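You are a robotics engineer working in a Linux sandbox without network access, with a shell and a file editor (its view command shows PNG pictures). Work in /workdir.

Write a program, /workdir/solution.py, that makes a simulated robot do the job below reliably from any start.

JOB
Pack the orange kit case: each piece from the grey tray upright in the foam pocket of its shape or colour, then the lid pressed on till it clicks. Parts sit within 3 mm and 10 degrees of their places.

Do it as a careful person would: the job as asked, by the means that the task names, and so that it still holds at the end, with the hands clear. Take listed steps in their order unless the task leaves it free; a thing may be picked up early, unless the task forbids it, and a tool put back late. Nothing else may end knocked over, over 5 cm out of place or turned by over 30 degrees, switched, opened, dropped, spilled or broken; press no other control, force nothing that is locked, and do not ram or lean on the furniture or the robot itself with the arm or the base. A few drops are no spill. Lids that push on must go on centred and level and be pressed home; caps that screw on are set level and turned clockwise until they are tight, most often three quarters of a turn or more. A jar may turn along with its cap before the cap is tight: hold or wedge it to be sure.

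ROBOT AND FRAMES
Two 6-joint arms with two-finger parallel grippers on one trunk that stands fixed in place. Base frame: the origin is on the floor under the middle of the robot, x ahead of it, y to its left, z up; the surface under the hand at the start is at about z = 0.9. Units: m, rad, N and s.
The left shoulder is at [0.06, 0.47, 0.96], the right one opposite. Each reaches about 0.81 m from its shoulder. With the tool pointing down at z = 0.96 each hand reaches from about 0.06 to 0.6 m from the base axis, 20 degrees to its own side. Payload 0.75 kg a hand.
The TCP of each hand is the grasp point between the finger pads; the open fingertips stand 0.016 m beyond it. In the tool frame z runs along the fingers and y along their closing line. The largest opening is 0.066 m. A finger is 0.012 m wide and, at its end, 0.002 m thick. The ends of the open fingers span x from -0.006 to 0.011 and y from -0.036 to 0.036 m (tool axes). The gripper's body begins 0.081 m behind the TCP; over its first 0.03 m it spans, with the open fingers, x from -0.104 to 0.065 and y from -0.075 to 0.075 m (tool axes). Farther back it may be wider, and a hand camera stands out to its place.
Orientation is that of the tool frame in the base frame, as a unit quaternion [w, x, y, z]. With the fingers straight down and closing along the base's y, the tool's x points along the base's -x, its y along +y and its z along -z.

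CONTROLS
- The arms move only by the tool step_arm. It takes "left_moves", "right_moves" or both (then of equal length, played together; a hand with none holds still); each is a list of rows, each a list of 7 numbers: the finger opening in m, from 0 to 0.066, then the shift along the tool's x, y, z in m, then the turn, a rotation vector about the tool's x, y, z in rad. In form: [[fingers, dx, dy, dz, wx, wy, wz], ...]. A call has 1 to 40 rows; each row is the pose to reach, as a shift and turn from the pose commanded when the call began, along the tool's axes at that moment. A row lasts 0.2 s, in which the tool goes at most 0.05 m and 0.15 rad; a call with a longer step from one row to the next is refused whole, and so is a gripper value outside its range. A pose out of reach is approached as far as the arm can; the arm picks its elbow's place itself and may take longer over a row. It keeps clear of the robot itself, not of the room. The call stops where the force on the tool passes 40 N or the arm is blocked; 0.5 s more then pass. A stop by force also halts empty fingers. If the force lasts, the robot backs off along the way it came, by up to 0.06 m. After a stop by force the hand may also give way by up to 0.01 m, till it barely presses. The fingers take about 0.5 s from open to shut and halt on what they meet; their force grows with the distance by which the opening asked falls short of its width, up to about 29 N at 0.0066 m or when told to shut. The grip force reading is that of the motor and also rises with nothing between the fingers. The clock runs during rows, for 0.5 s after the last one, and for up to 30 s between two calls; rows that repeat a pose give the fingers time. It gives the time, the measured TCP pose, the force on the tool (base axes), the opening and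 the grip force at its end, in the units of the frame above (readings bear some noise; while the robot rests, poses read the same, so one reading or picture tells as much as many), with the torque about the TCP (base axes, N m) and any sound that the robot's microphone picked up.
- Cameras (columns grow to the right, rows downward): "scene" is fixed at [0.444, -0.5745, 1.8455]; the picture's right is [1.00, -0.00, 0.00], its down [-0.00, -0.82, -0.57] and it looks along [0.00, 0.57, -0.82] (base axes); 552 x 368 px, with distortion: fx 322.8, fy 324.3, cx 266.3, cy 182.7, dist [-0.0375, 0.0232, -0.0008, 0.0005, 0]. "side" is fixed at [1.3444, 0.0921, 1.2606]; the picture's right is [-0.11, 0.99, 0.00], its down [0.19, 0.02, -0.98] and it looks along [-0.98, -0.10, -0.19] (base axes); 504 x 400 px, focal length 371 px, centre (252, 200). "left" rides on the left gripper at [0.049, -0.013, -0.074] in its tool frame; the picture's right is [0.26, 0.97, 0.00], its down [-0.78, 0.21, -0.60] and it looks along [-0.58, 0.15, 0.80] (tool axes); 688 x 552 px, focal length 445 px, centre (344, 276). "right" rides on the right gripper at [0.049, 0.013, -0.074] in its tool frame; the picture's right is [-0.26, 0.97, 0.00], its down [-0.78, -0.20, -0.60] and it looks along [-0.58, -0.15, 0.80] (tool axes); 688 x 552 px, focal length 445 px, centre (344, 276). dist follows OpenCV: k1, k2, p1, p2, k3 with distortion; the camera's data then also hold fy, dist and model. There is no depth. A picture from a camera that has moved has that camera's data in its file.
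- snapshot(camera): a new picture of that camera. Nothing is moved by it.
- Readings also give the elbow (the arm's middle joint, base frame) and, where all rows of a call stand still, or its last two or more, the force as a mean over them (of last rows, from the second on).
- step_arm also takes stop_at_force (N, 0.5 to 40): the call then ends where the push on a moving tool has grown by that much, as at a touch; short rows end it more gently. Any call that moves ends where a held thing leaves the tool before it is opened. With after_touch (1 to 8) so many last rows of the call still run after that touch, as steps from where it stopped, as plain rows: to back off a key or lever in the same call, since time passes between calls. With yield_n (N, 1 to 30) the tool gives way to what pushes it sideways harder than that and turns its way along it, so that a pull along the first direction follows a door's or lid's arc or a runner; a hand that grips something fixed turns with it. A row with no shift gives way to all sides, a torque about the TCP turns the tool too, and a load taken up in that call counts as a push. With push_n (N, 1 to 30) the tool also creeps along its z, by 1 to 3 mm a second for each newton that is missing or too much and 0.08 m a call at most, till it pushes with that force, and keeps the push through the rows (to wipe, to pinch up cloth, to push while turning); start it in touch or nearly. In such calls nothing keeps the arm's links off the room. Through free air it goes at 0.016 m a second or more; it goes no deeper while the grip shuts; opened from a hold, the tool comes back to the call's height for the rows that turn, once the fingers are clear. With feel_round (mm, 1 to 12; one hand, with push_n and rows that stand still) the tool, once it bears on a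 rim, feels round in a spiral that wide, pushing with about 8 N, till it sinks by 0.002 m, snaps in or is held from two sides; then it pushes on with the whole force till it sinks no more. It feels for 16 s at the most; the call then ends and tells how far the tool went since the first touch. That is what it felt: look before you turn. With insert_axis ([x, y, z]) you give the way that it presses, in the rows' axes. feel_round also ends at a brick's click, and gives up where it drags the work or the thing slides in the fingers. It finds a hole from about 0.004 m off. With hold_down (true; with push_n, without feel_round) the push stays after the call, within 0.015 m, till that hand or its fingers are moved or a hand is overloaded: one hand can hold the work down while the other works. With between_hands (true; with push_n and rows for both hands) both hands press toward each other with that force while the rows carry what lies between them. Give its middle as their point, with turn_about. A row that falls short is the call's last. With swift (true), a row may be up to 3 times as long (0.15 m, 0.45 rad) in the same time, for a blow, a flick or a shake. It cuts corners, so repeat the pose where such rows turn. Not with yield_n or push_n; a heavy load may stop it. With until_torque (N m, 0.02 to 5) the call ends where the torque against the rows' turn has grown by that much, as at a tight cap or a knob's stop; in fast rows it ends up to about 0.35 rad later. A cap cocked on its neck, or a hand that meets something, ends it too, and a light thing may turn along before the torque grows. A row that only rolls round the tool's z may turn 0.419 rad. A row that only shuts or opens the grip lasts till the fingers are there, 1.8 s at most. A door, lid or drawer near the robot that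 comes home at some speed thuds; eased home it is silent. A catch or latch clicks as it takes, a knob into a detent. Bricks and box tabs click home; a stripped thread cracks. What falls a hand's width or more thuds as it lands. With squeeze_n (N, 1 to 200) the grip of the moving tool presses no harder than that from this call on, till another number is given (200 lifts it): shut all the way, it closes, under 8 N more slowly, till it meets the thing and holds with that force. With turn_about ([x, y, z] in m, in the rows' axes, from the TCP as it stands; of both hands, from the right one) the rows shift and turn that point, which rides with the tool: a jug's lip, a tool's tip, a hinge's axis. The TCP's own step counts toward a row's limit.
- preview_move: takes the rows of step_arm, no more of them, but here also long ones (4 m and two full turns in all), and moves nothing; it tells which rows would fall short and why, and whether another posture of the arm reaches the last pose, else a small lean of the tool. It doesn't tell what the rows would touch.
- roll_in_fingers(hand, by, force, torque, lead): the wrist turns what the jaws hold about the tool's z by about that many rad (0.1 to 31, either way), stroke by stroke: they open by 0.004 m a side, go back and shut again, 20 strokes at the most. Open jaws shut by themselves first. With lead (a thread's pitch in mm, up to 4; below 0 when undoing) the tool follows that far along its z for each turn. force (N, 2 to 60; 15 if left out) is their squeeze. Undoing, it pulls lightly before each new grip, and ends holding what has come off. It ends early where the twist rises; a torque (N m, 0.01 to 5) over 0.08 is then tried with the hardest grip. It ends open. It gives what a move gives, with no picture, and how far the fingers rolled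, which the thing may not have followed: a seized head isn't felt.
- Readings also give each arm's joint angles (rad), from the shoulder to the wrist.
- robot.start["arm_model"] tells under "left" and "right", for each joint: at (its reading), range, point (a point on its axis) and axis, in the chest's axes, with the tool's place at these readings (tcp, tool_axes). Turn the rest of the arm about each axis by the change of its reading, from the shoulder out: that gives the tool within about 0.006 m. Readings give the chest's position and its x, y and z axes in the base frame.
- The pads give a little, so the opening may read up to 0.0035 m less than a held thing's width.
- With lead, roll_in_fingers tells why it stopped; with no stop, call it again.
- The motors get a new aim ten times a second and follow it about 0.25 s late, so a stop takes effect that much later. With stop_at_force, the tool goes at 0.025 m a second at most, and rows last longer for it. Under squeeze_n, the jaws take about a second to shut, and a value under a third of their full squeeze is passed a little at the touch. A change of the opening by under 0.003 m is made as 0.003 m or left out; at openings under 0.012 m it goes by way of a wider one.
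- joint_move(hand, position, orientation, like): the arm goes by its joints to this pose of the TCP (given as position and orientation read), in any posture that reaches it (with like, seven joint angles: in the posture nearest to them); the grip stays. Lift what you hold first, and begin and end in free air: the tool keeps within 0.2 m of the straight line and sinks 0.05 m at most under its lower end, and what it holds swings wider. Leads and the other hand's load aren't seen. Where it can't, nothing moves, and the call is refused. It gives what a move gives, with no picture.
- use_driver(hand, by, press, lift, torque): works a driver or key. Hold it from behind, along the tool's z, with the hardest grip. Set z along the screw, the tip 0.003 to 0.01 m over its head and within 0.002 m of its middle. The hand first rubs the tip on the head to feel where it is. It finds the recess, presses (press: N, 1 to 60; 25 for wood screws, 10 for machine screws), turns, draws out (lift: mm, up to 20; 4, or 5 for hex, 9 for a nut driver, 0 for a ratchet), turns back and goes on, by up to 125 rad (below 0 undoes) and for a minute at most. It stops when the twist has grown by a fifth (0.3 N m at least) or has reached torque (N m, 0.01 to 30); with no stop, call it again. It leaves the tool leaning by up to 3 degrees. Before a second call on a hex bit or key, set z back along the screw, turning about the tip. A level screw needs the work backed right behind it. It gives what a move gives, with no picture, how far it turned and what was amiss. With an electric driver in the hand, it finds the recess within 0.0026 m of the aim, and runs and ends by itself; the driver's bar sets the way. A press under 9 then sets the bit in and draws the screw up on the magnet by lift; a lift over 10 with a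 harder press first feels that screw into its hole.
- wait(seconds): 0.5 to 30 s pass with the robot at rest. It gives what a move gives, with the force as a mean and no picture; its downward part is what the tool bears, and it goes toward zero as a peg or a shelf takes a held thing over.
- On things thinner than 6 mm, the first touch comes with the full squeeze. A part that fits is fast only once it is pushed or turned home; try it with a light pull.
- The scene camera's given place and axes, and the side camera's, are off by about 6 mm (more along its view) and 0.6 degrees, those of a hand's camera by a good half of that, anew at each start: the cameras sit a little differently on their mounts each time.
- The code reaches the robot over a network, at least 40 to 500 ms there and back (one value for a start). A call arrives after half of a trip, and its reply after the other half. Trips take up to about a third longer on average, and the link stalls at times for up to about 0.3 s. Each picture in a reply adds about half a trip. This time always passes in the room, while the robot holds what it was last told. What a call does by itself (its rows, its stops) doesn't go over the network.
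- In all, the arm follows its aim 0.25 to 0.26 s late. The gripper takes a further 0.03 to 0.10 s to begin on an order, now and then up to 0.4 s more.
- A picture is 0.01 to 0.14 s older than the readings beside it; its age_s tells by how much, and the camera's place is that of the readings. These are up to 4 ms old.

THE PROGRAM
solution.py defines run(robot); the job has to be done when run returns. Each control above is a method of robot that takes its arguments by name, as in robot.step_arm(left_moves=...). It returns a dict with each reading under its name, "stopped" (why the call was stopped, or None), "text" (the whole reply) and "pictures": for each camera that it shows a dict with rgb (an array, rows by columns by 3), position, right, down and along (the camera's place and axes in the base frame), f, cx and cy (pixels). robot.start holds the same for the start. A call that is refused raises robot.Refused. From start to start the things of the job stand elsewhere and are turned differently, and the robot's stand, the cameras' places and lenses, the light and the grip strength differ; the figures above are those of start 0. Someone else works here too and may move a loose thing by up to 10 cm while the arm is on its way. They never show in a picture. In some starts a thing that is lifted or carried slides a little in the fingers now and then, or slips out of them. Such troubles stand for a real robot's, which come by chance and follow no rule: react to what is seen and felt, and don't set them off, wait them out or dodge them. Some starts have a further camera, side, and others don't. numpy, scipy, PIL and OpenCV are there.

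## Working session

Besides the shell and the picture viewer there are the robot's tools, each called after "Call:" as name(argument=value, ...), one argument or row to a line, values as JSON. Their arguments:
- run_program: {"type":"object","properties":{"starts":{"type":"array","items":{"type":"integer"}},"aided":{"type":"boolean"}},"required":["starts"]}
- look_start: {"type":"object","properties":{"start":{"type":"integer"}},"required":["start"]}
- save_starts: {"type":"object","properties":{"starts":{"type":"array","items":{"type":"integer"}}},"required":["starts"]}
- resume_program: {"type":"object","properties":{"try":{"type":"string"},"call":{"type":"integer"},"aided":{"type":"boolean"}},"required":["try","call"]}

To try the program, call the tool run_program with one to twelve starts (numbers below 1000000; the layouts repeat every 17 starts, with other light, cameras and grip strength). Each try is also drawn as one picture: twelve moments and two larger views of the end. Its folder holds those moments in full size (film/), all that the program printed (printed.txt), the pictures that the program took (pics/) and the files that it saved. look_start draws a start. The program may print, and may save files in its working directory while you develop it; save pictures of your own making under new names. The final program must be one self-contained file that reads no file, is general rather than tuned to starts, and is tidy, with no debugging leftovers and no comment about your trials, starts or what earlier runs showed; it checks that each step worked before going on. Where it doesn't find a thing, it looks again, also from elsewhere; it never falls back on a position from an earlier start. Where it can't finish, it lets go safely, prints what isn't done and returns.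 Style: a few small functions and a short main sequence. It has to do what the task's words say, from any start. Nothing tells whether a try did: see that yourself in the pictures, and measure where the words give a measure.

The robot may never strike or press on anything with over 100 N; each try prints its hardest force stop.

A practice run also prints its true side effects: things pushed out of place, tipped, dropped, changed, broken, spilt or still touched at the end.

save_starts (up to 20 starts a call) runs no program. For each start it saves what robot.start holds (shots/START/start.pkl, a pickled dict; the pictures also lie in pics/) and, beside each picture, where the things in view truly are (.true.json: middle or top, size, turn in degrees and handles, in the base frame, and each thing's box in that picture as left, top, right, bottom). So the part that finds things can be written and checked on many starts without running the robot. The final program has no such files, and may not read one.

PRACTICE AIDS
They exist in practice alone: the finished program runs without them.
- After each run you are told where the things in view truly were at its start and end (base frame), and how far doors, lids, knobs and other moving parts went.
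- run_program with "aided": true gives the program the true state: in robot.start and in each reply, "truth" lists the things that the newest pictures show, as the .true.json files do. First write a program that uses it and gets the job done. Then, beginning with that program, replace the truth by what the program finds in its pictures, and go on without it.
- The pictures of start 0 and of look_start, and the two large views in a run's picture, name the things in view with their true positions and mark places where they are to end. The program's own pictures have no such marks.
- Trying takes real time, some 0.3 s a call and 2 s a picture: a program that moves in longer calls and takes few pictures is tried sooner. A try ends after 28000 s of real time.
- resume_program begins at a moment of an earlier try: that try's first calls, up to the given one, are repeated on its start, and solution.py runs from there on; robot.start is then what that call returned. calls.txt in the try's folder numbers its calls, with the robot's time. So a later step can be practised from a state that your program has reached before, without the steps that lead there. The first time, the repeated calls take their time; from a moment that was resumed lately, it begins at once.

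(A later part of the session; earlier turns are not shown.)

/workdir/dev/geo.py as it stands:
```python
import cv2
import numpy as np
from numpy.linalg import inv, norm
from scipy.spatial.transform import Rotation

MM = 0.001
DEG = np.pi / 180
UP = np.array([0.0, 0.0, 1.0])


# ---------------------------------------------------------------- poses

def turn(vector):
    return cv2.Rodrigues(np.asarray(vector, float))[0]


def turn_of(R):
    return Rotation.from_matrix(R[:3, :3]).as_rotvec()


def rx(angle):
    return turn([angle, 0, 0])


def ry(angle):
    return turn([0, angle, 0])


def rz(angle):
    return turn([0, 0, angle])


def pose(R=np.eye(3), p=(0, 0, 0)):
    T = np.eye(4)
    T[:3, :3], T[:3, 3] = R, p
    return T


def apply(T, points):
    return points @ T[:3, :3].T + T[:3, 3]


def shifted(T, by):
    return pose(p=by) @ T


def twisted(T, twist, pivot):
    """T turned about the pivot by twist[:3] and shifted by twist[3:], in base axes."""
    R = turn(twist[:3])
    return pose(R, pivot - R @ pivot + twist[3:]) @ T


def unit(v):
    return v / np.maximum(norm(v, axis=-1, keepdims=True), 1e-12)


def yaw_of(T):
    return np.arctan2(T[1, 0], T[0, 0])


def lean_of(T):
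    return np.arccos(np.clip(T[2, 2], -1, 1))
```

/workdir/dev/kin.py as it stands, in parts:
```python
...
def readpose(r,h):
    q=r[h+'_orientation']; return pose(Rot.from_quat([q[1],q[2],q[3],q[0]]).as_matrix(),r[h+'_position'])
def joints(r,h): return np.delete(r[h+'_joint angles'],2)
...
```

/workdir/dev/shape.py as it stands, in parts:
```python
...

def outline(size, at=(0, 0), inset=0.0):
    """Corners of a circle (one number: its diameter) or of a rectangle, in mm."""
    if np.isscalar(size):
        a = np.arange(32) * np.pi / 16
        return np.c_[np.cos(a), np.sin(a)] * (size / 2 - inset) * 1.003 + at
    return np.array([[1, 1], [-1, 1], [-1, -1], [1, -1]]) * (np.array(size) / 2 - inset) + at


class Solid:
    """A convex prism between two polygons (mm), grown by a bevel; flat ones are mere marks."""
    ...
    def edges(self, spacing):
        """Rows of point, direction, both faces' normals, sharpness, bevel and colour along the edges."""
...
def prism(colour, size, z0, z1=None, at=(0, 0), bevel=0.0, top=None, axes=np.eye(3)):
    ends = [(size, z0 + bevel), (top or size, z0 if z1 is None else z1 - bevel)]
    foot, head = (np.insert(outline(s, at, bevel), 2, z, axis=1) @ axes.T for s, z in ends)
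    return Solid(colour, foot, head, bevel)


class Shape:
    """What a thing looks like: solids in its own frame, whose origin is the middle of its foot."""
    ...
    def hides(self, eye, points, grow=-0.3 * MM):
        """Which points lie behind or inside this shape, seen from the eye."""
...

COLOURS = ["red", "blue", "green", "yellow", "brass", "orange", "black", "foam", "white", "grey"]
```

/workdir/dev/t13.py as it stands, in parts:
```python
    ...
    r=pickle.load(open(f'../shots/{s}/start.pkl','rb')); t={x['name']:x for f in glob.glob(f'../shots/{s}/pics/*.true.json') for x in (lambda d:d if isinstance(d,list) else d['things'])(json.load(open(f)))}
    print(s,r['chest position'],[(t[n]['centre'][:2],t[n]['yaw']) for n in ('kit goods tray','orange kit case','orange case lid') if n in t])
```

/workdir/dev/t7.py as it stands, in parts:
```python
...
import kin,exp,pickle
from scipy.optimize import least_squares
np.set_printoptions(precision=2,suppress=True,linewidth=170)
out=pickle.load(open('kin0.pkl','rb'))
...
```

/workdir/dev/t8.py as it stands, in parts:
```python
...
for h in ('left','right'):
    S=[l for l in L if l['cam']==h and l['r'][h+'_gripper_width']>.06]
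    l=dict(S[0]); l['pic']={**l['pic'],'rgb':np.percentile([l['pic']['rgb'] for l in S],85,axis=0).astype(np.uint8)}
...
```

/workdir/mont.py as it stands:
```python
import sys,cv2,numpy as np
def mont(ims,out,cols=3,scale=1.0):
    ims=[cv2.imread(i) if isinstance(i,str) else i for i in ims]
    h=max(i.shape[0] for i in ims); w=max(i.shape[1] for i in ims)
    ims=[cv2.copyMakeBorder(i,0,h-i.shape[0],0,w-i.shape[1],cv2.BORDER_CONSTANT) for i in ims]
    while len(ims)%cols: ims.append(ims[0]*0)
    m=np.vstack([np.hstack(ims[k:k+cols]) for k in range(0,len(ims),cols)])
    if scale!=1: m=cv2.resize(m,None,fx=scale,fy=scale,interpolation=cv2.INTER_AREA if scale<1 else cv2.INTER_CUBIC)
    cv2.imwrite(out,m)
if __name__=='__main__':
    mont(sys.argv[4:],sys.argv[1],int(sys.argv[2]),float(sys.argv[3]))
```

```bash
mkdir -p /workdir/src && cd /workdir/src && cp ../dev/geo.py geo.py && python - <<'E'
s=open('geo.py').read()
s=s.replace("import cv2\n","import copy\nfrom collections import namedtuple\n\nimport cv2\n").replace("from scipy.spatial.transform","from scipy.optimize import least_squares\nfrom scipy.spatial.transform")
s=s.replace("UP = np.array([0.0, 0.0, 1.0])\n","UP = np.array([0.0, 0.0, 1.0])\nTABLE = 0.9\n")
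s=s.replace('''def unit(v):''','''def twist_between(A, B, pivot):
    """The twist about the pivot that takes A to B."""
    D = B @ inv(A)
    return np.r_[turn_of(D), apply(D, pivot) - pivot]


def unit(v):''')
s+='''

def levelled(T, height=None):
    return pose(rz(yaw_of(T)), [T[0, 3], T[1, 3], T[2, 3] if height is None else height])
'''
open('geo.py','w').write(s)
s=open('../dev/shape.py').read()
s=s.replace('''

COLOURS = ["red", "blue", "green", "yellow", "brass", "orange", "black", "foam", "white", "grey"]
''','''
    def distance(self, points):
        """How far points in the shape's frame are from it, its solids taken as boxes and cylinders."""
        nearest = np.full(len(points), np.inf)
        for solid in self.solids:
            low, high = solid.corners.min(0) - solid.bevel, solid.corners.max(0) + solid.bevel
            off = abs(points - (low + high) / 2)
            if len(solid.top) > 4 and solid.cap[2] > 0.9:
                off[:, :2] = norm(off[:, :2], axis=1, keepdims=True) * [1, 0]
            off -= (high - low) / 2
            nearest = np.minimum(nearest, norm(np.maximum(off, 0), axis=1) + np.minimum(off.max(1), 0))
        return nearest
''')
s=s.replace('''shapes

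def outline''','''shapes

COLOURS = ["red", "blue", "green", "yellow", "brass", "orange", "black", "foam", "white", "grey"]


def outline''')
open('shape.py','w').write(s)
E
cat > things.py <<'E'
from shape import *
# ---------------------------------------------------------------- the kit (sizes in mm)

FOAM_TOP, POCKET_FLOOR, LID_SEAT = 30, 6, 24
STANDING, ON_END, ON_SIDE, UPSIDE_DOWN = np.eye(3), ry(90 * DEG), rx(90 * DEG), rx(180 * DEG)
LYING = [ry(lean * DEG) for lean in (90, 72, 106)]


class Kind:
    """A sort of thing.

    folds: how often it looks alike in a full turn (24 for round things); rests: how it may lie;
    marks: patches that give it away, as colour, place and size; grips: yaw, width and place.
    """

    def __init__(self, name, solids, folds, rests, marks, grips=(), spacing=1.5):
        self.name, self.shape, self.folds = name, Shape(solids, spacing), folds
        self.rests, self.marks, self.grips = rests, marks, grips

    def resting(self, rest, yaw, floor):
        low = min((s.corners @ rest[2]).min() - s.bevel for s in self.shape.solids)
        return pose(rz(yaw) @ rest, [0, 0, floor - low])


def transmitter(name, colour):
    solids = [prism("black", 23, 0, 12.6, bevel=1), prism("grey", 24, 11.6, 25, bevel=0.7),
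              prism(colour, 20.8, 24, 46.5, bevel=1.5), prism("black", 11.7, 45.5, 52, bevel=1)]
    return Kind(name, solids, 24, [STANDING] + LYING, [(colour, (0, 0, 36), 22)], [(0, 21, (0, 0, 36))])


def case_solids():
    def patch(colour, size, x, y):
        return prism(colour, size, FOAM_TOP, at=(x, y))

    half = np.array([[56, -14], [56, 14], [26, 14], [26, 21], [-26, 21], [-26, 14]])
    cross = np.insert(np.vstack([half, -half]) + [-48, 38], 2, FOAM_TOP, axis=1)
    return [prism("orange", (236, 150), 0, LID_SEAT, bevel=1), prism("foam", (228, 142), 23, FOAM_TOP, bevel=0.4),
            patch("black", 35.8, -90, -30), patch("black", 35.8, -42, -30), patch("black", (24, 24), 90, -30),
            patch("red", 34.2, 4, -30), patch("foam", 27.7, 4, -30), patch("red", (40.2, 11.2), 4, -58),
            patch("blue", 34.2, 47, -30), patch("foam", 27.7, 47, -30), patch("blue", (40.2, 11.2), 47, -58),
            Solid("black", cross, cross), patch("black", (38, 22), 42, 38), patch("black", 30.8, 90, 38)]


def meter_solids():
    def tube(colour, diameter, x0, x1, bevel):
        return prism(colour, diameter, x0, x1, at=(-13, 0), bevel=bevel, axes=ry(90 * DEG))

    return [prism("black", (49.5, 39.5), 0, 46, bevel=1.5), prism("white", (38, 18), 46, at=(0, 4)),
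            tube("brass", 22, -42.5, 42.5, 0), tube("blue", 26, 42.5, 55, 1), tube("blue", 26, -55, -42.5, 1)]


CASE = Kind("case", case_solids(), 1, [STANDING],
            [("red", (4, -50, 30), 27), ("blue", (47, -50, 30), 27), ("foam", (0, 0, 30), 180)], spacing=2.5)
LID = Kind("lid", [prism("orange", (236, 150), 0, 46, bevel=0.5), prism("black", (89.6, 13.6), 60, 72, bevel=2),
                   *(prism("black", (12, 13.8), 46, 61, at=(x, 0), bevel=0.5) for x in (-39, 39))],
           2, [STANDING], [("black", (0, 0, 64), 42), ("orange", (0, 0, 40), 200)],
           [(0, 14, (x, 0, 65)) for x in (0, -10, -20)], spacing=3)
METER = Kind("meter", meter_solids(), 2, [STANDING, ON_SIDE, ON_SIDE.T, UPSIDE_DOWN],
             [("blue", (49, 0, 13), 20), ("blue", (-49, 0, 13), 20)], [(0, 40, (0, 0, 35)), (90, 50, (0, 0, 38))])
BATTERY = Kind("battery", [prism("green", (36, 20), 0, 50, bevel=1.5)], 2, [STANDING, ON_SIDE, ON_END],
               [("green", (0, 0, 25), 38)], [(0, 20, (0, 0, 37)), (90, 36, (0, 0, 37))])
BOTTLE = Kind("sealant", [prism("yellow", 29, 0, 35.6, bevel=1), prism("white", 29.4, 9, 26.7),
                          prism("yellow", 28, 35.1, 42, top=16), prism("white", 16, 41, 52, bevel=1)],
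              24, [STANDING] + LYING, [("yellow", (0, 0, 35), 22)], [(0, 29, (0, 0, 29))])
RADIO = Kind("radio", [prism("white", (22, 22), 0, 45, bevel=1.5), prism("black", 8, 44, 53, bevel=1)],
             4, [STANDING] + LYING, [("black", (0, 0, 49), 9), ("white", (0, 0, 23), 32)], [(0, 22, (0, 0, 35))])
UNION = Kind("union", [prism("brass", 34.2, 0, 14.5, bevel=1), prism("brass", 25.8, 12.5, 16.5, bevel=0.7),
                       prism("brass", 20.6, 14.5, 46, bevel=0.5), prism("black", 15, 46)],
             24, [STANDING] + LYING, [("brass", (0, 0, 18), 34)], [(0, 21, (0, 0, 35))])
HOT, COLD = transmitter("hot transmitter", "red"), transmitter("cold transmitter", "blue")

POCKETS = [(METER, -48, 38), (BATTERY, 42, 38), (BOTTLE, 90, 38),
           (HOT, 4, -30), (COLD, 47, -30), (RADIO, 90, -30), (UNION, -42, -30), (UNION, -90, -30)]
E
cat > see.py <<'E'
from things import *
# ---------------------------------------------------------------- seeing

Match = namedtuple("Match", "T quality count information")


def step(x, low, high):
    return np.clip((x - low) / (high - low), 0, 1)


def colour_maps(rgb):
    """How well each pixel agrees with each of COLOURS, from 0 to 1."""
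    hue, saturation, value = cv2.split(cv2.cvtColor(rgb, cv2.COLOR_RGB2HSV))
    saturation *= value / (value + 12)
    vivid, pale = step(saturation, 0.3, 0.48), step(saturation, 0.36, 0.2)

    def near(centre, width):
        return step(abs((hue - centre + 180) % 360 - 180), width + 7, width)

    return [near(0, 9) * vivid, near(218, 16) * vivid, near(138, 18) * vivid, near(50, 7) * vivid,
            near(31, 11) * step(saturation, 0.2, 0.36), near(19, 8) * step(saturation, 0.45, 0.6),
            step(value, 110, 50) * step(saturation, 0.5, 0.3), step(value, 130, 85) * step(saturation, 0.5, 0.3),
            pale * step(value, 70, 120), pale * step(value, 30, 60)]


def balanced(rgb):
    """The picture with the cast of its bright, pale parts taken out."""
    some = rgb[::4, ::4].reshape(-1, 3)
    high, low = some.max(1), some.min(1)
    pale = some[(high < 252) & (low > 110) & (high - low < 0.2 * high)]
    if len(pale) < 200:
        return rgb
    white = np.median(pale[pale.sum(1) >= np.percentile(pale.sum(1), 60)], axis=0)
    return rgb * (white.mean() / white)


def sample(image, at):
    flat = at.astype(np.float32).reshape(-1, at.shape[-2], 2)
    values = cv2.remap(image, flat, None, cv2.INTER_LINEAR, borderMode=cv2.BORDER_REPLICATE)
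    return values.reshape(at.shape[:-1] + image.shape[2:])


class View:
    """One picture, with the camera's pose T and a mask of the pixels that the fingers leave free."""

    def __init__(self, picture):
        self.f, self.centre = picture["f"], np.array([picture["cx"], picture["cy"]]) - 0.5
        axes = np.c_[picture["right"], picture["down"], picture["along"]]
        self.T = pose(Rotation.from_matrix(axes).as_matrix(), picture["position"])
        self.picture, rgb = picture, picture["rgb"]
        if "dist" in picture:
            K = np.array([[self.f, 0, self.centre[0]], [0, self.f, self.centre[1]], [0, 0, 1]])
            lens = K.copy()
            lens[1, 1] = picture.get("fy", self.f)
            rgb = cv2.undistort(rgb, lens, np.asarray(picture["dist"], float), None, K)
        rgb = balanced(rgb.astype(np.float32))
        self.blurred = {s: cv2.GaussianBlur(rgb, (0, 0), 0.7 * s) for s in (1, 2, 4)}
        self.colours = (255 * np.array(colour_maps(self.blurred[1]))).astype(np.uint8)
        self.free = np.zeros(rgb.shape[:2], np.uint8)
        self.free[3:-3, 3:-3] = 1

    def placed(self, T):
        """The same picture, taken as seen from the camera pose T."""
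        view = copy.copy(self)
        view.T = T
        return view

    def pixels(self, points):
        local = apply(inv(self.T), points)
        return local[..., :2] / np.maximum(local[..., 2:], 0.004) * self.f + self.centre

    def point_at(self, pixel, height):
        ray = self.T[:3, :3] @ np.append((pixel - self.centre) / self.f, 1)
        return self.T[:3, 3] + ray * (height - self.T[2, 3]) / min(ray[2], -0.01)

    def is_free(self, pixels):
        inside = np.clip(pixels + 0.5, 0, np.array(self.free.shape[::-1]) - 1).astype(int)
        return self.free[inside[..., 1], inside[..., 0]] > 0

    def cover(self, corners, margin):
        hull = cv2.convexHull(self.pixels(corners).astype(np.int32))
        cv2.fillConvexPoly(self.free, hull, 0)
        cv2.polylines(self.free, [hull], True, 0, 2 * margin)

    def contour(self, shape, T, others=()):
        """The visible edge points of a shape at pose T: places, pixels, pixel normals, colours, creases."""
        eye = self.T[:3, 3]
        points, out, colour, crease = shape.contour(apply(inv(T), eye))
        points, out = apply(T, points), out @ T[:3, :3].T
        pixels = self.pixels(points)
        seen = self.is_free(pixels)
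        for other, at in others:
            back, grow = inv(at), 0.8 * MM if other.radius < 0.1 else -0.8 * MM
            seen[seen] = ~other.hides(apply(back, eye), apply(back, points[seen]), grow)
        normals = unit((out @ self.T[:3, :3])[:, :2])
        return points[seen], pixels[seen], normals[seen], colour[seen], crease[seen]

    def edge_strength(self, at, normals, colour, crease, scale):
        """The contrast across edges at these pixels, and how well the colours beside them agree."""
        image, across = self.blurred[scale], normals[:, None] * scale
        change = sample(image, at + 0.7 * across) - sample(image, at - 0.7 * across)
        dark = ((colour == COLOURS.index("black")) | (colour == COLOURS.index("foam"))) & ~crease
        contrast = np.where(dark[:, None], np.maximum(change.sum(-1), 0) / 3 ** 0.5, norm(change, axis=-1))
        layers = self.colours.reshape(-1, self.free.shape[1])
        at = np.clip(at, 0, np.array(self.free.shape[::-1]) - 1) + (colour[:, None] * [0, len(self.free)])[:, None]
        across = normals[:, None] * (1.5 + scale)
        inside, outside = sample(layers, at - across) / 255, sample(layers, at + across) / 255
        vivid = (colour < COLOURS.index("black")) & ~crease
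        return contrast, inside * (1 - 0.8 * outside * vivid[:, None])


def edge_score(contrast, agreement):
    return contrast / (contrast + 10) * (0.15 + 0.85 * agreement)


def best_shift(view, contour, reach, scale):
    """The shift in the picture, within reach, at which a contour matches best, and its score."""
    _, pixels, normals, colour, crease = (x[::len(contour[0]) // 100 + 1] for x in contour)
    line = np.arange(-(reach // scale), reach // scale + 1) * scale
    shifts = np.stack(np.meshgrid(line, line), -1).reshape(-1, 2)
    at = pixels[:, None] + shifts
    scores = edge_score(*view.edge_strength(at, normals, colour, crease, scale))
    score = np.where(view.is_free(at), scores, 0.2).mean(0) * (1 - 0.1 * (shifts ** 2).sum(1) / reach ** 2)
    return shifts[score.argmax()], score.max()


def nearest_edges(view, contour, reach, scale):
    """For each contour point: how far along its normal the edge lies, and how sure that is."""
    _, pixels, normals, colour, crease = contour
    line = np.arange(-reach, reach + 0.1, scale / 2)
    at = pixels[:, None] + normals[:, None] * line[:, None]
    contrast, agreement = view.edge_strength(at, normals, colour, crease, scale)
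    left, middle, right = contrast[:, :-2], contrast[:, 1:-1], contrast[:, 2:]
    score = edge_score(middle, agreement[:, 1:-1]) * (middle >= left) * (middle > right) * view.is_free(at[:, 1:-1])
    best = np.arange(len(at)), (score * (1 - 0.5 * (line[1:-1] / reach) ** 2)).argmax(1)
    vertex = (right - left)[best] / np.maximum((2 * middle - left - right)[best], 1e-6) / 2
    return line[1:-1][best[1]] + np.clip(vertex, -0.5, 0.5) * scale / 2, score[best]


def edge_rows(view, contour, pivot, reach, scale):
    """For each contour point: how it moves with a twist, how far it is off, how sure that is, its weight."""
    points, _, normals, _, crease = contour
    if reach > 12:
        offset, sure = normals @ best_shift(view, contour, reach, scale)[0], np.full(len(points), 0.5)
    else:
        offset, sure = nearest_edges(view, contour, reach, scale)
    local = apply(inv(view.T), points)
    slope = np.c_[normals, -(normals * local[:, :2]).sum(1) / local[:, 2]] * view.f / local[:, 2:] @ view.T[:3, :3].T
    return np.c_[np.cross(points - pivot, slope), slope, offset, sure, np.where(crease, 0.3, 1)]


def fit(views, shape, start, spread, others=(), reach=0, pivot=None):
    """Move a shape from a start pose until its edges lie on those in the views.

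    spread: how far off the start may be, as a twist about the pivot; reach: the same in pixels.
    """
    pivot = apply(start, shape.centre) if pivot is None else pivot
    twist, T, prior = np.zeros(6), start, np.diag(np.asarray(spread, float) ** -2.0)
    coarse = [(reach, 2 if reach < 30 else 4)] * (reach > 12) + [(12, 2)] * (reach > 6)
    for width, scale in coarse + [(6, 2), (5, 1), (3.5, 1), (2.5, 1), (2.5, 1)]:
        contours = [(view, view.contour(shape, T, others)) for view in views]
        rows = [edge_rows(view, c, pivot + twist[3:], width, scale) for view, c in contours if len(c[0]) >= 12]
        if not rows:
            return Match(start, 0.0, 0, prior)
        rows = np.vstack(rows)
        J, (offset, sure, worth) = rows[:, :6], rows[:, 6:].T
        change, tolerance = np.zeros(6), 0.35 * width
        for _ in range(4):
            weight = sure * worth / (tolerance ** 2 + (offset - J @ change) ** 2)
            information = J.T * weight @ J + prior
            change = np.linalg.solve(information, J.T * weight @ offset - prior @ twist)
        twist += change
        T = twisted(start, twist, pivot)
    support = sure / (1 + ((offset - J @ change) / 1.5) ** 4)
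    return Match(T, np.average(support, weights=worth), len(J), information)
E
cat > find.py <<'E'
from see import *
# ---------------------------------------------------------------- spotting

def on_bench(point):
    return 0.15 < point[0] < 0.82 and abs(point[1]) < 0.68


def blobs(view, colour, size, height):
    """Middles of the patches of a colour that are about that large, if they lie at that height."""
    mask = cv2.morphologyEx((view.colours[COLOURS.index(colour)] > 127) * view.free, cv2.MORPH_OPEN, np.ones((2, 2)))
    _, _, stats, middles = cv2.connectedComponentsWithStats(mask)
    for area, middle in zip(stats[1:, cv2.CC_STAT_AREA], middles[1:]):
        if area > 5 and on_bench(point := view.point_at(middle, height)):
            expected = size * view.f / norm(point - view.T[:3, 3])
            if 0.45 < area ** 0.5 / expected < 1.6:
                yield middle


def guesses(view, kind, rest, pixel, place, floor):
    """Poses of a kind in one way of resting, turned all round, that have a place of it at this pixel."""
    round_and_upright = kind.folds == 24 and rest is STANDING
    span = 360 // kind.folds if rest is STANDING and kind is not METER else 360
    for yaw in [0] if round_and_upright else range(0, span, 10 if kind.shape.radius > 0.1 else 20):
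        T = kind.resting(rest, yaw * DEG, floor)
        point = apply(T, place)
        yield shifted(T, view.point_at(pixel, point[2]) - point)


def spot(view, kind, rests, floor, others=()):
    """The matches of a kind of thing in a view, the best first."""
    shape, matches = kind.shape, []
    for colour, place, size in kind.marks:
        for pixel in blobs(view, colour, size * MM, floor + 0.03):
            ranked = []
            for T in (T for rest in rests for T in guesses(view, kind, rest, pixel, np.array(place) * MM, floor)):
                contour, away = view.contour(shape, T, others), norm(T[:3, 3] - view.T[:3, 3])
                if len(contour[0]) > 40:
                    reach = int(np.clip(0.3 * shape.radius * view.f / away, 6, 48))
                    shift, score = best_shift(view, contour, reach, 2 if reach < 18 else 4)
                    centre = apply(T, shape.centre)
                    ranked.append((score, shifted(T, view.point_at(view.pixels(centre) + shift, centre[2]) - centre)))
            for score, T in sorted(ranked, key=lambda r: -r[0])[:3]:
                lean = 0.02 if T[2, 2] > 0.99 else 0.1
                if score > 0.2:
                    matches.append(fit([view], shape, T, [lean, lean, 0.2, 0.01, 0.01, 0.002], others, 8))
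    return sorted(matches, key=lambda m: -m.quality)
E
cat > ../dev/util.py <<'E'
import sys; sys.path[:0]=['/workdir/src','/workdir']
from find import *
import pickle,glob,json,time
from mont import mont
np.set_printoptions(precision=1,suppress=True,linewidth=170)
KINDS={'trial meter':METER,'spare battery pack':BATTERY,'sealant bottle':BOTTLE,'pipe union':UNION,'hot line transmitter':HOT,'cold line transmitter':COLD,'radio module':RADIO,'orange case lid':LID,'orange kit case':CASE}
def truth(s):
    out={}
    for f in glob.glob(f'/workdir/shots/{s}/pics/*.true.json'):
        d=json.load(open(f))
        for t in d if isinstance(d,list) else d['things']:
            if t['name'] in KINDS: out[t['name'],tuple(t['centre'])]=t
    return list(out.values())
def draw(view,items,scale=1):
    im=cv2.resize(np.ascontiguousarray(np.clip(view.blurred[1] if 'dist' in view.picture else view.picture['rgb'],0,255).astype(np.uint8)[...,::-1]),None,fx=scale,fy=scale,interpolation=cv2.INTER_CUBIC)
    for k,(sh,T) in enumerate(items):
        c=view.contour(sh,T,[it for j,it in enumerate(items) if j!=k])
        for p,cr in zip(c[1],c[4]): cv2.circle(im,tuple(np.round(((p+.5)*scale-.5)*16).astype(int).tolist()),12,(255,255,0) if cr else (255,0,255),-1,cv2.LINE_AA,4)
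    return im
E
cd ../dev && mkdir -p old && mv geo.py shape.py see.py models0.py ba.py t[0-9]*.py case_ba.pkl old/ && cat > u1.py <<'E'
from util import *
for s in range(17):
    r=pickle.load(open(f'../shots/{s}/start.pkl','rb')); tr=truth(s); line=f'{s:2d}'
    for cam in ('scene','side'):
      v=View(r['pictures'][cam])
      for kind in (CASE,LID):
        t0=time.time(); m=spot(v,kind,kind.rests,TABLE); t=[t for t in tr if KINDS[t['name']] is kind]
        if not m: line+=' | none'+' '*25; continue
        e=(m[0].T[:2,3]-t[0]['centre'][:2])/MM if t else m[0].T[:2,3]/MM; y=(yaw_of(m[0].T)/DEG-(t[0]['yaw'] if t else -90)+90)%(360/kind.folds)-90
        second=max([x.quality for x in m if norm(x.T[:3,3]-m[0].T[:3,3])>.02 or abs(np.sin(yaw_of(x.T)-yaw_of(m[0].T)))>.2]+[0])
        line+=f' | {m[0].quality:.2f}/{second:.2f} {e[0]:4.0f} {e[1]:4.0f} {y:4.0f} {time.time()-t0:.1f}s'
    print(line)
E
python u1.py
```

```text
 0 | 0.60/0.20    6   -1    0 1.2s | 0.80/0.34    8   -1   -1 1.1s | 0.59/0.26   -1    1   -0 3.3s | 0.71/0.28   -5   -2   -0 1.1s
 1 | 0.61/0.15    1    4    0 1.3s | 0.77/0.25    0    7    1 0.9s | 0.61/0.25   -9    0   -0 2.3s | 0.70/0.23  -10  -11    0 0.9s
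 2 | 0.60/0.13    1    5    0 2.1s | 0.68/0.21   -2    1    0 1.0s | 0.64/0.25    3    7   -0 1.5s | 0.66/0.35    1    6   -0 1.0s
 3 | 0.56/0.21    9   -6    0 2.1s | 0.77/0.19    7   -1    0 0.6s | 0.61/0.22   -0   -6   -0 2.3s | 0.57/0.30    2  -15    0 0.9s
 4 | 0.54/0.23   -9    6    0 2.7s | 0.69/0.26   -8    5    0 1.2s | 0.57/0.22   -1    7    0 1.7s | 0.58/0.21    1  -14    1 1.4s
 5 | 0.60/0.19    0    5    0 2.8s | 0.73/0.23   -5    3    0 1.2s | 0.56/0.26   -1    9    0 2.9s | 0.71/0.20    1    9    0 1.1s
 6 | 0.55/0.22   -5   18    0 1.9s | 0.72/0.19   -2   13    0 0.7s | 0.60/0.25    5    5    0 1.6s | 0.71/0.25    8   -5    1 1.3s
 7 | 0.57/0.22   -3   -7    0 2.0s | 0.69/0.22   -4   -6    0 1.5s | 0.60/0.22   -1    3    0 1.8s | 0.53/0.34   -4    2    0 1.0s
 8 | 0.58/0.18   -6   -4    1 1.1s | 0.74/0.00   -6   -5    0 0.5s | 0.54/0.22   -7   -3   -0 2.7s | 0.64/0.15   -7   -7   -0 0.4s
 9 | 0.64/0.24   -6   -3   -0 1.9s | 0.73/0.17   -6   -3    0 0.8s | 0.57/0.27   -2  -11    0 2.8s | 0.60/0.33   -1  -15    0 0.7s
10 | 0.58/0.22  514   21    0 1.4s | 0.70/0.20   -6   -2    1 1.1s | 0.58/0.25  517   15    1 1.7s | 0.70/0.22   -1   -2    1 1.1s
11 | 0.59/0.00  -10   -5    0 1.4s | 0.70/0.23   -9   -7   -0 1.6s | 0.61/0.24    4  -10    0 2.5s | 0.75/0.22   -2   -3   -0 1.1s
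12 | 0.57/0.27    2   -2   -0 2.8s | 0.69/0.16   -1   -1    0 0.4s | 0.59/0.30   -3  -10    0 2.4s | 0.74/0.21   -1   -9    1 1.0s
13 | 0.53/0.00   -7   -6    0 2.1s | 0.74/0.22   -9   -7   -0 0.6s | 0.63/0.24   -4   -2    0 1.5s | 0.68/0.34   -2    4   -0 1.3s
14 | 0.63/0.18    4   15    0 2.4s | 0.75/0.29    4   15   -0 1.2s | 0.67/0.17   -3    3    0 1.8s | 0.81/0.16   -3    2    0 0.3s
15 | 0.61/0.18    5    5    0 2.1s | 0.68/0.24    5    3    0 0.9s | 0.64/0.31   -1    7    0 2.5s | 0.67/0.31    2    3    1 1.6s
16 | 0.62/0.21    2  -14    0 2.3s | 0.72/0.17    1  -13    0 0.7s | 0.61/0.27   -2   -1    0 2.2s | 0.70/0.22   -1  -10   -0 1.2s
```

```bash
cd /workdir/src && cat > arm.py <<'E'
from find import *
# ---------------------------------------------------------------- the arms

SHOULDERS = {"left": np.array([0.06, 0.47, 0.96]), "right": np.array([0.06, -0.47, 0.96])}
UPPER_ARM, CRANK, FOREARM, HAND = np.hypot(0.06, 0.3), np.arctan2(0.06, 0.3), 0.3, 0.1997
JOINT_LOW = np.array([-2.2, -1.5, 0.42, -2.2, 0.3, -2.95])
JOINT_HIGH = np.array([2.2, 1.19, 2.8, 2.2, 2.05, 2.95])
OPEN, FINGERTIP = 0.066, np.array([0.003, 0, 0.016])
CLEAR = TABLE + 0.09


def forward(q):
    """The tool's pose from the shoulder at these six joint angles."""
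    upper = rz(q[0]) @ ry(q[1])
    fore = upper @ ry(q[2] - np.pi / 2)
    R = fore @ rx(q[3]) @ ry(q[4]) @ rx(q[5]) @ ry(np.pi / 2)
    return pose(R, upper @ [0.06, 0, 0.3] + FOREARM * fore[:, 0] + HAND * R[:, 2])


def inverse(T):
    """The joint angles for one or many poses from the shoulder; the elbow is straight where they are too far."""
    wrist = T[..., :3, 3] - HAND * T[..., :3, 2]
    swing, out = np.arctan2(wrist[..., 1], wrist[..., 0]), norm(wrist[..., :2], axis=-1)
    bend = np.arccos(np.clip(((wrist ** 2).sum(-1) - UPPER_ARM ** 2 - FOREARM ** 2) / (2 * UPPER_ARM * FOREARM), -1, 1))
    lift = np.arctan2(out, wrist[..., 2]) - np.arctan2(FOREARM * np.sin(bend), UPPER_ARM + FOREARM * np.cos(bend))
    fore = Rotation.from_euler("ZY", np.stack([swing, lift + bend - np.pi / 2], -1)).as_matrix()
    M = np.swapaxes(fore, -1, -2) @ T[..., :3, :3] @ ry(-np.pi / 2)
    return np.stack([swing, lift - CRANK, bend + CRANK, np.arctan2(M[..., 1, 0], -M[..., 2, 0]),
                     np.arccos(np.clip(M[..., 0, 0], -1, 1)), np.arctan2(M[..., 0, 1], M[..., 0, 2])], -1)


def slack(q):
    return np.minimum(q - JOINT_LOW, JOINT_HIGH - q).min(-1)


def pointing(yaw, tilt, roll=0):
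    """The tool's axes with the fingers down, then tilted away toward the yaw (all in degrees)."""
    return rz(yaw * DEG) @ ry(-tilt * DEG) @ np.diag([-1.0, 1, -1]) @ rz(roll * DEG)


def between(A, B, stride, swing):
    """Poses from A to B on a straight line, no farther apart than a stride and a swing."""
    shift, rotation = (B - A)[:3, 3], turn_of(inv(A) @ B)
    count = int(max(norm(shift) / stride, norm(rotation) / swing)) + 1
    return [pose(A[:3, :3] @ turn(rotation * s), A[:3, 3] + shift * s) for s in np.linspace(0, 1, count + 1)]


def finger_section(opening, side, z):
    """The four corners of a finger (mm) at a place along the tool's z."""
    stations = [-81, -50, -42, -36, -30, 16]
    x0, x1, thick = (np.interp(z, stations, x) for x in
                     ([-19, -15, -13.5, -12.3, -11.1, -1.7], [28, 30, 27, 20, 18.4, 8.3], [36, 30, 30, 21, 18.8, 0.8]))
    y0, y1 = sorted([side * opening / 2 / MM, side * (opening / 2 / MM + thick)])
    return np.array([[x1, y1, z], [x0, y1, z], [x0, y0, z], [x1, y0, z]])


def gripper_points(opening):
    """Points on the gripper's outside, in the tool's frame; the fingertips come first."""
    fingers = [finger_section(opening, side, z) for z in (16, 6, -5, -17, -30, -42, -55, -68) for side in (1, -1)]
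    rail = [(x, y, z) for x in (-25, 30) for y in range(-75, 76, 25) for z in (-81, -111)]
    ends = [(x, y, z) for x, z in ((50, -66), (65, -78), (65, -105), (-55, -81), (-80, -83), (-104, -98), (-104, -130))
            for y in (-26, -9, 9, 26)]
    wrist = [(x, y, z) for x in (-35, 35) for y in (-35, 35) for z in (-150, -200)]
    return np.vstack(fingers + [rail, ends, wrist]) * MM


def finger_shape(opening):
    shape = Shape([Solid("black", finger_section(opening, s, -30), finger_section(opening, s, 16)) for s in (1, -1)], MM)
    shape.edges = shape.edges[shape.edges[:, 2] > -29 * MM]
    return shape


class Arm:
    """One arm. It takes and gives true poses, and makes up for its joints' errors, sag and friction."""

    def __init__(self, robot, side):
        self.robot, self.side, self.shoulder = robot, side, SHOULDERS[side]
        self.errors = np.zeros(15)  # joint offsets, the shoulder's shift, the camera's twist on its mount
        self.sag, self.friction = np.array([0, 15, 10, 0, 3, 0]) * 1e-3, np.array([5, 12, 12, 4, 6, 5]) * 1e-3
        self.opening, self.load = OPEN, np.zeros((0, 3))
        self.note(robot.start, lost=True)
        self.mount = inv(shifted(forward(self.q), self.shoulder)) @ View(robot.start["pictures"][side]).T
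        self.home = self.tool

    def note(self, reply, lost=False):
        w, x, y, z = reply[self.side + "_orientation"]
        self.q = inverse(pose(Rotation.from_quat([x, y, z, w]).as_matrix(), reply[self.side + "_position"] - self.shoulder))
        self.width, self.force = reply[self.side + "_gripper_width"], np.array(reply[self.side + "_ft_force"])
        self.reply = reply
        if lost or reply.get("stopped"):
            self.aim, self.lost = forward(self.q - self.sag), True

    def tool_at(self, q):
        return shifted(forward(q + self.errors[:6]), self.shoulder + self.errors[6:9])

    def joints_for(self, T):
        return inverse(shifted(T, -self.shoulder - self.errors[6:9])) - self.errors[:6]

    @property
    def tool(self):
        return self.tool_at(self.q)

    @property
    def camera(self):
        """The camera's true pose in the tool's frame."""
        return twisted(self.mount, self.errors[9:], FINGERTIP)

    def snapshot(self):
        view = View(self.robot.snapshot(camera=self.side)["pictures"][self.side])
        view.q = inverse(shifted(view.T @ inv(self.mount), -self.shoulder))
        view.T = self.camera
        for side in (1, -1):
            for ends in ((16, -36), (-38, -68)):
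                view.cover(np.vstack([finger_section(self.width, side, z) for z in ends]) * MM, 9)
        view.T = self.tool_at(view.q) @ self.camera
        return view

    def play(self, aims, **options):
        """Command these poses one after the other; False if the robot stopped short."""
        aims = [T for A, B in zip([self.aim] + aims, aims) for T in between(A, B, 0.045, 0.14)[1:]]
        while aims:
            steps = [inv(self.aim) @ T for T in aims[:40]]
            count = next((k for k, D in enumerate(steps) if norm(turn_of(D)) > 2.8), len(steps))
            rows = [[float(x) for x in (self.opening, *D[:3, 3], *turn_of(D))] for D in steps[:count]]
            self.aim, aims = aims[count - 1], aims[count:]
            self.note(self.robot.step_arm(**{self.side + "_moves": rows}, **options))
            if self.reply["stopped"]:
                return False
        return True

    def drive(self, legs, free=True, **options):
        """Follow legs of joint angles, leading each moving joint by its friction; learn from the miss in free air."""
        aims = []
        for leg in legs:
            for k, q in enumerate(leg):
                change = leg[min(k + 3, len(leg) - 1)] - leg[max(k - 3, 0)]
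                way = np.sign(change) * (abs(change) > 0.0012)
                aims.append(forward(q - self.sag + way * self.friction))
            aims.append(aims[-1])
        before = self.q
        done = self.play(aims, **options)
        if done and free:
            miss = np.clip(q - self.q, -0.03, 0.03)
            stuck = (way != 0) & (abs(self.q - before) < 0.0008)
            miss = np.where(stuck, way * np.maximum(abs(miss), 0.004), miss)
            self.sag -= miss * [0.6, 0.7, 0.7, 0.3, 0.4, 0.3]
            self.friction = np.clip(self.friction + 0.15 * way * miss, 0.002, 0.025)
        return done

    def leg(self, A, B, stride=0.03):
        return self.joints_for(np.array(between(A, B, stride, 0.1)))

    def move(self, T, stride=0.02, **options):
        """Go to a pose on a straight line."""
        return self.drive([self.leg(self.tool, T, stride)], **options)

    def miss(self, T, point=FINGERTIP):
        """How far the arm is from a pose, at a point of the tool; a degree counts as half a millimetre."""
        return max(norm(apply(self.tool, point) - apply(T, point)), norm(turn_of(inv(T) @ self.tool)) / DEG * 0.5 * MM)

    def settle(self, T, within, point=FINGERTIP, tries=5):
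        for _ in range(tries):
            if self.miss(T, point) < within or not self.move(T):
                break
        return self.miss(T, point) < 2 * within

    def lowest(self, T):
        return (np.vstack([gripper_points(self.opening), self.load]) @ T[..., 2, :3].T).min(0) + T[..., 2, 3]

    def raised(self, T):
        """The pose lifted clear of all things, and drawn in as far as that needs."""
        T = shifted(T, UP * max(CLEAR - self.lowest(T), 0))
        while self.joints_for(T)[2] < JOINT_LOW[2]:
            T = shifted(T, 0.004 * unit((self.shoulder - T[:3, 3]) * [1, 1, 0]))
        return T

    def find_aim(self):
        """Make the commanded pose a known one again, after a stop or a call that chose its own way."""
        x, y, z, w = Rotation.from_matrix(self.aim[:3, :3]).as_quat().tolist()
        like = np.insert(inverse(self.aim) * ([-1, 1, 1, -1, 1, -1] if self.side == "left" else 1), 2, 0)
        self.note(self.robot.joint_move(hand=self.side, position=(self.aim[:3, 3] + self.shoulder).tolist(),
                                        orientation=[w, x, y, z], like=like.tolist()))
        self.lost = False

    def travel(self, T):
        """Go to a pose by way of free air: up, over and down."""
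        if self.lost:
            self.move(self.raised(shifted(self.tool, 0.01 * UP)), free=False)
            self.find_aim()
        start, end = self.raised(self.tool), self.raised(T)
        a, b = self.joints_for(start), self.joints_for(end)
        count = int(max(norm(turn_of(inv(start) @ end)) / 0.12, abs(b - a)[:3].max() / 0.06, norm(b - a) / 0.16)) + 2
        over = self.joints_for(np.array([self.raised(self.tool_at(q)) for q in np.linspace(a, b, count)]))
        up, down = self.leg(self.tool, start, 0.025), self.leg(end, T, 0.025)
        return self.drive([leg for leg in (up, over, down) if leg is over or norm(leg[-1] - leg[0]) > 0.004])

    def grip(self, opening):
        self.play([forward(self.q - self.sag)] * 0 + [self.aim] * 0) if False else None
        self.opening = opening
        self.play([self.aim])

    def viewpoints(self, target, distance, floor=CLEAR):
        """Tool poses in reach, with their joint angles, at which the camera has the target between the fingers."""
        bearing = np.arctan2(*(target - self.shoulder)[1::-1]) / DEG
        place = apply(self.camera, distance * unit(np.array([0, -0.26, 1])))
        poses = np.array([pose(R, target - R @ place) for R in (
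            pointing(bearing + yaw, tilt, roll) for yaw in (-60, -30, 0, 30, 60) for tilt in (-25, -10, 5, 20, 35, 50)
            for roll in (-150, -100, -60, -25, 0, 25, 60, 100, 150))])
        q, steepness = self.joints_for(poses), unit(poses[:, :3, :3] @ (self.camera[:3, 3] - place))[:, 2]
        good = (slack(q) > 0.04) & (self.lowest(poses) > floor) & (steepness > 0.55)
        return poses[good], q[good]
E
python - <<'E'
s=open('/workdir/src/arm.py').read()
s=s.replace("        self.play([forward(self.q - self.sag)] * 0 + [self.aim] * 0) if False else None\n","")
open('/workdir/src/arm.py','w').write(s)
E
cat > calib.py <<'E'
from arm import *
# ---------------------------------------------------------------- calibration

ERROR_SPREAD = np.array([0.03] * 6 + [0.005] * 3 + [0.006] * 3 + [0.003] * 3)


def finger_shift(arm, views):
    """How far the camera sits off its mount, from where it sees the open fingers."""
    brightest = np.sort([view.picture["rgb"] for view in views], axis=0)[-1]
    view = View({**views[0].picture, "rgb": brightest}).placed(arm.mount)
    matches = [fit([view], finger_shape(OPEN), pose(p=[0, 0, z]), [1e-4] * 3 + [0.004] * 3, reach=28)
               for z in (-0.005, 0, 0.005)]
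    return -max(matches, key=lambda m: m.quality).T[:3, 3]


def solve_errors(arm, sights, case, case_spread, shift=None):
    """Set the arm's errors, and give the case's pose, so that all sights of the case agree; also their scatter."""
    middle, spread = np.zeros(15), ERROR_SPREAD.copy()
    if shift is not None:
        middle[12:], spread[12:] = shift, 0.6 * MM

    def misses(x):
        arm.errors = middle + x[:15] * spread
        at = twisted(case, np.array([0, 0, 4 * x[15], x[16], x[17], 0]) * case_spread, case[:3, 3])
        return at, np.ravel([weight @ twist_between(at, arm.tool_at(q) @ arm.camera @ seen, at[:3, 3])
                             for q, seen, weight in sights])

    at, left = misses(least_squares(lambda x: np.r_[misses(x)[1], x], np.zeros(18)).x)
    return at, np.sqrt(np.mean(left ** 2))


def sight_case(view, case, sure):
    """The case in a view from an arm whose errors are not yet known."""
    loose = [0.04] * 3 + [0.01] * 3
    match = fit([view], CASE.shape, case, loose, reach=20 if sure else 60, pivot=view.T[:3, 3])
    if match.quality < 0.55:
        match = max([match] + spot(view, CASE, CASE.rests, TABLE), key=lambda m: m.quality)
    return fit([view], CASE.shape, match.T, loose, reach=12)


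def calibrate(arm, case, case_spread):
    """Look at the case in very different postures and work out the arm's errors. Gives the case's pose, or None."""
    poses, joints = (np.concatenate(x) for x in zip(*(
        arm.viewpoints(apply(case, CASE.shape.centre), distance, CLEAR + 0.04) for distance in (0.24, 0.32))))
    chosen = [norm(joints - np.median(joints, axis=0), axis=1).argmin()]
    while len(chosen) < 6:
        chosen.append(norm((joints[:, None] - joints[chosen]) * [3, 2, 2, 1, 2, 0.7], axis=2).min(1).argmax())
    sights, views, at = [], [], case
    while chosen:
        chosen.sort(key=lambda k: -norm(joints[k] - arm.q))
        arm.travel(poses[chosen.pop()])
        views.append(view := arm.snapshot())
        match = sight_case(view, at, len(sights) > 2)
        if match.quality > 0.55 and match.count > 120:
            scatter = inv(match.information) + np.diag([0.0007] * 3 + [0.0002] * 3) ** 2
            sights.append((view.q, inv(view.T) @ match.T, np.linalg.cholesky(inv(scatter)).T))
            at, _ = solve_errors(arm, sights, case, case_spread)
    if len(sights) < 4:
        return None
    at, scatter = solve_errors(arm, sights, case, case_spread, finger_shift(arm, views))
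    print("DBG calibrate", arm.side, len(sights), round(scatter, 2), arm.errors[:6] / DEG, arm.errors[6:9] / MM, arm.errors[9:12] / DEG, arm.errors[12:] / MM, finger_shift(arm, views) / MM, at[:2, 3] / MM)
    return at if scatter < 2.5 else None
E
cd ../dev && cat > harness.py <<'E'
from util import *
class Rec:
    """robot wrapper that logs calls and pictures"""
    def __init__(s,robot): s.r=robot; s.start=robot.start; s.Refused=robot.Refused; s.pics=[]; s.last=robot.start; s.n=0
    def __getattr__(s,name):
        f=getattr(s.r,name)
        def g(**kw):
            r=f(**kw); s.n+=1
            if name=='snapshot': s.pics.append(dict(pic=r['pictures'][kw['camera']],cam=kw['camera'],truth=r.get('truth'),call=s.n)); s.truth=r.get('truth')
            else:
                s.last=r
                if r.get('stopped'): print('STOP',s.n,name,r['stopped'])
            return r
        return g
E
cat > ../solution.py <<'E'
import sys; sys.path.insert(0,'/workdir/dev')
from harness import *
from calib import *
def run(robot):
    robot=Rec(robot); t0=time.time()
    case=levelled(spot(View(robot.start['pictures']['scene']),CASE,CASE.rests,TABLE)[0].T,TABLE)
    arms={s:Arm(robot,s) for s in ('left','right')}
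    log=[]
    for s,sp in (('right',.01),('left',.0002)):
        a=arms[s]; case=calibrate(a,case,sp); print(time.time()-t0,robot.last['time_s'],a.sag*1e3,a.friction*1e3)
        if s=='right': a.travel(a.home)
    for tgt in [(-.12,.2),(.04,.2),(.04,.33),(-.12,.33),(-.12,.46),(.04,.46)]:
        p=case[:3,3]+[*tgt,.02]; P,Q=a.viewpoints(p,.3)
        steep=unit((P@a.camera)[:,:3,3]-p)[:,2]
        T=P[(norm(Q-a.q,axis=1)*.1-steep+.1*abs(Q[:,5])).argmin()]
        a.travel(T); e=[a.miss(T)/MM]
        for k in range(4): a.move(T); e.append(a.miss(T)/MM)
        print(np.array(e),a.sag*1e3,a.friction*1e3)
        v=a.snapshot(); log.append(dict(pic=v.picture,T=v.T,free=v.free,truth=robot.truth))
    pickle.dump(log,open('views.pkl','wb')); print(time.time()-t0,robot.last['time_s'])
E
```

```text
(no output)
```

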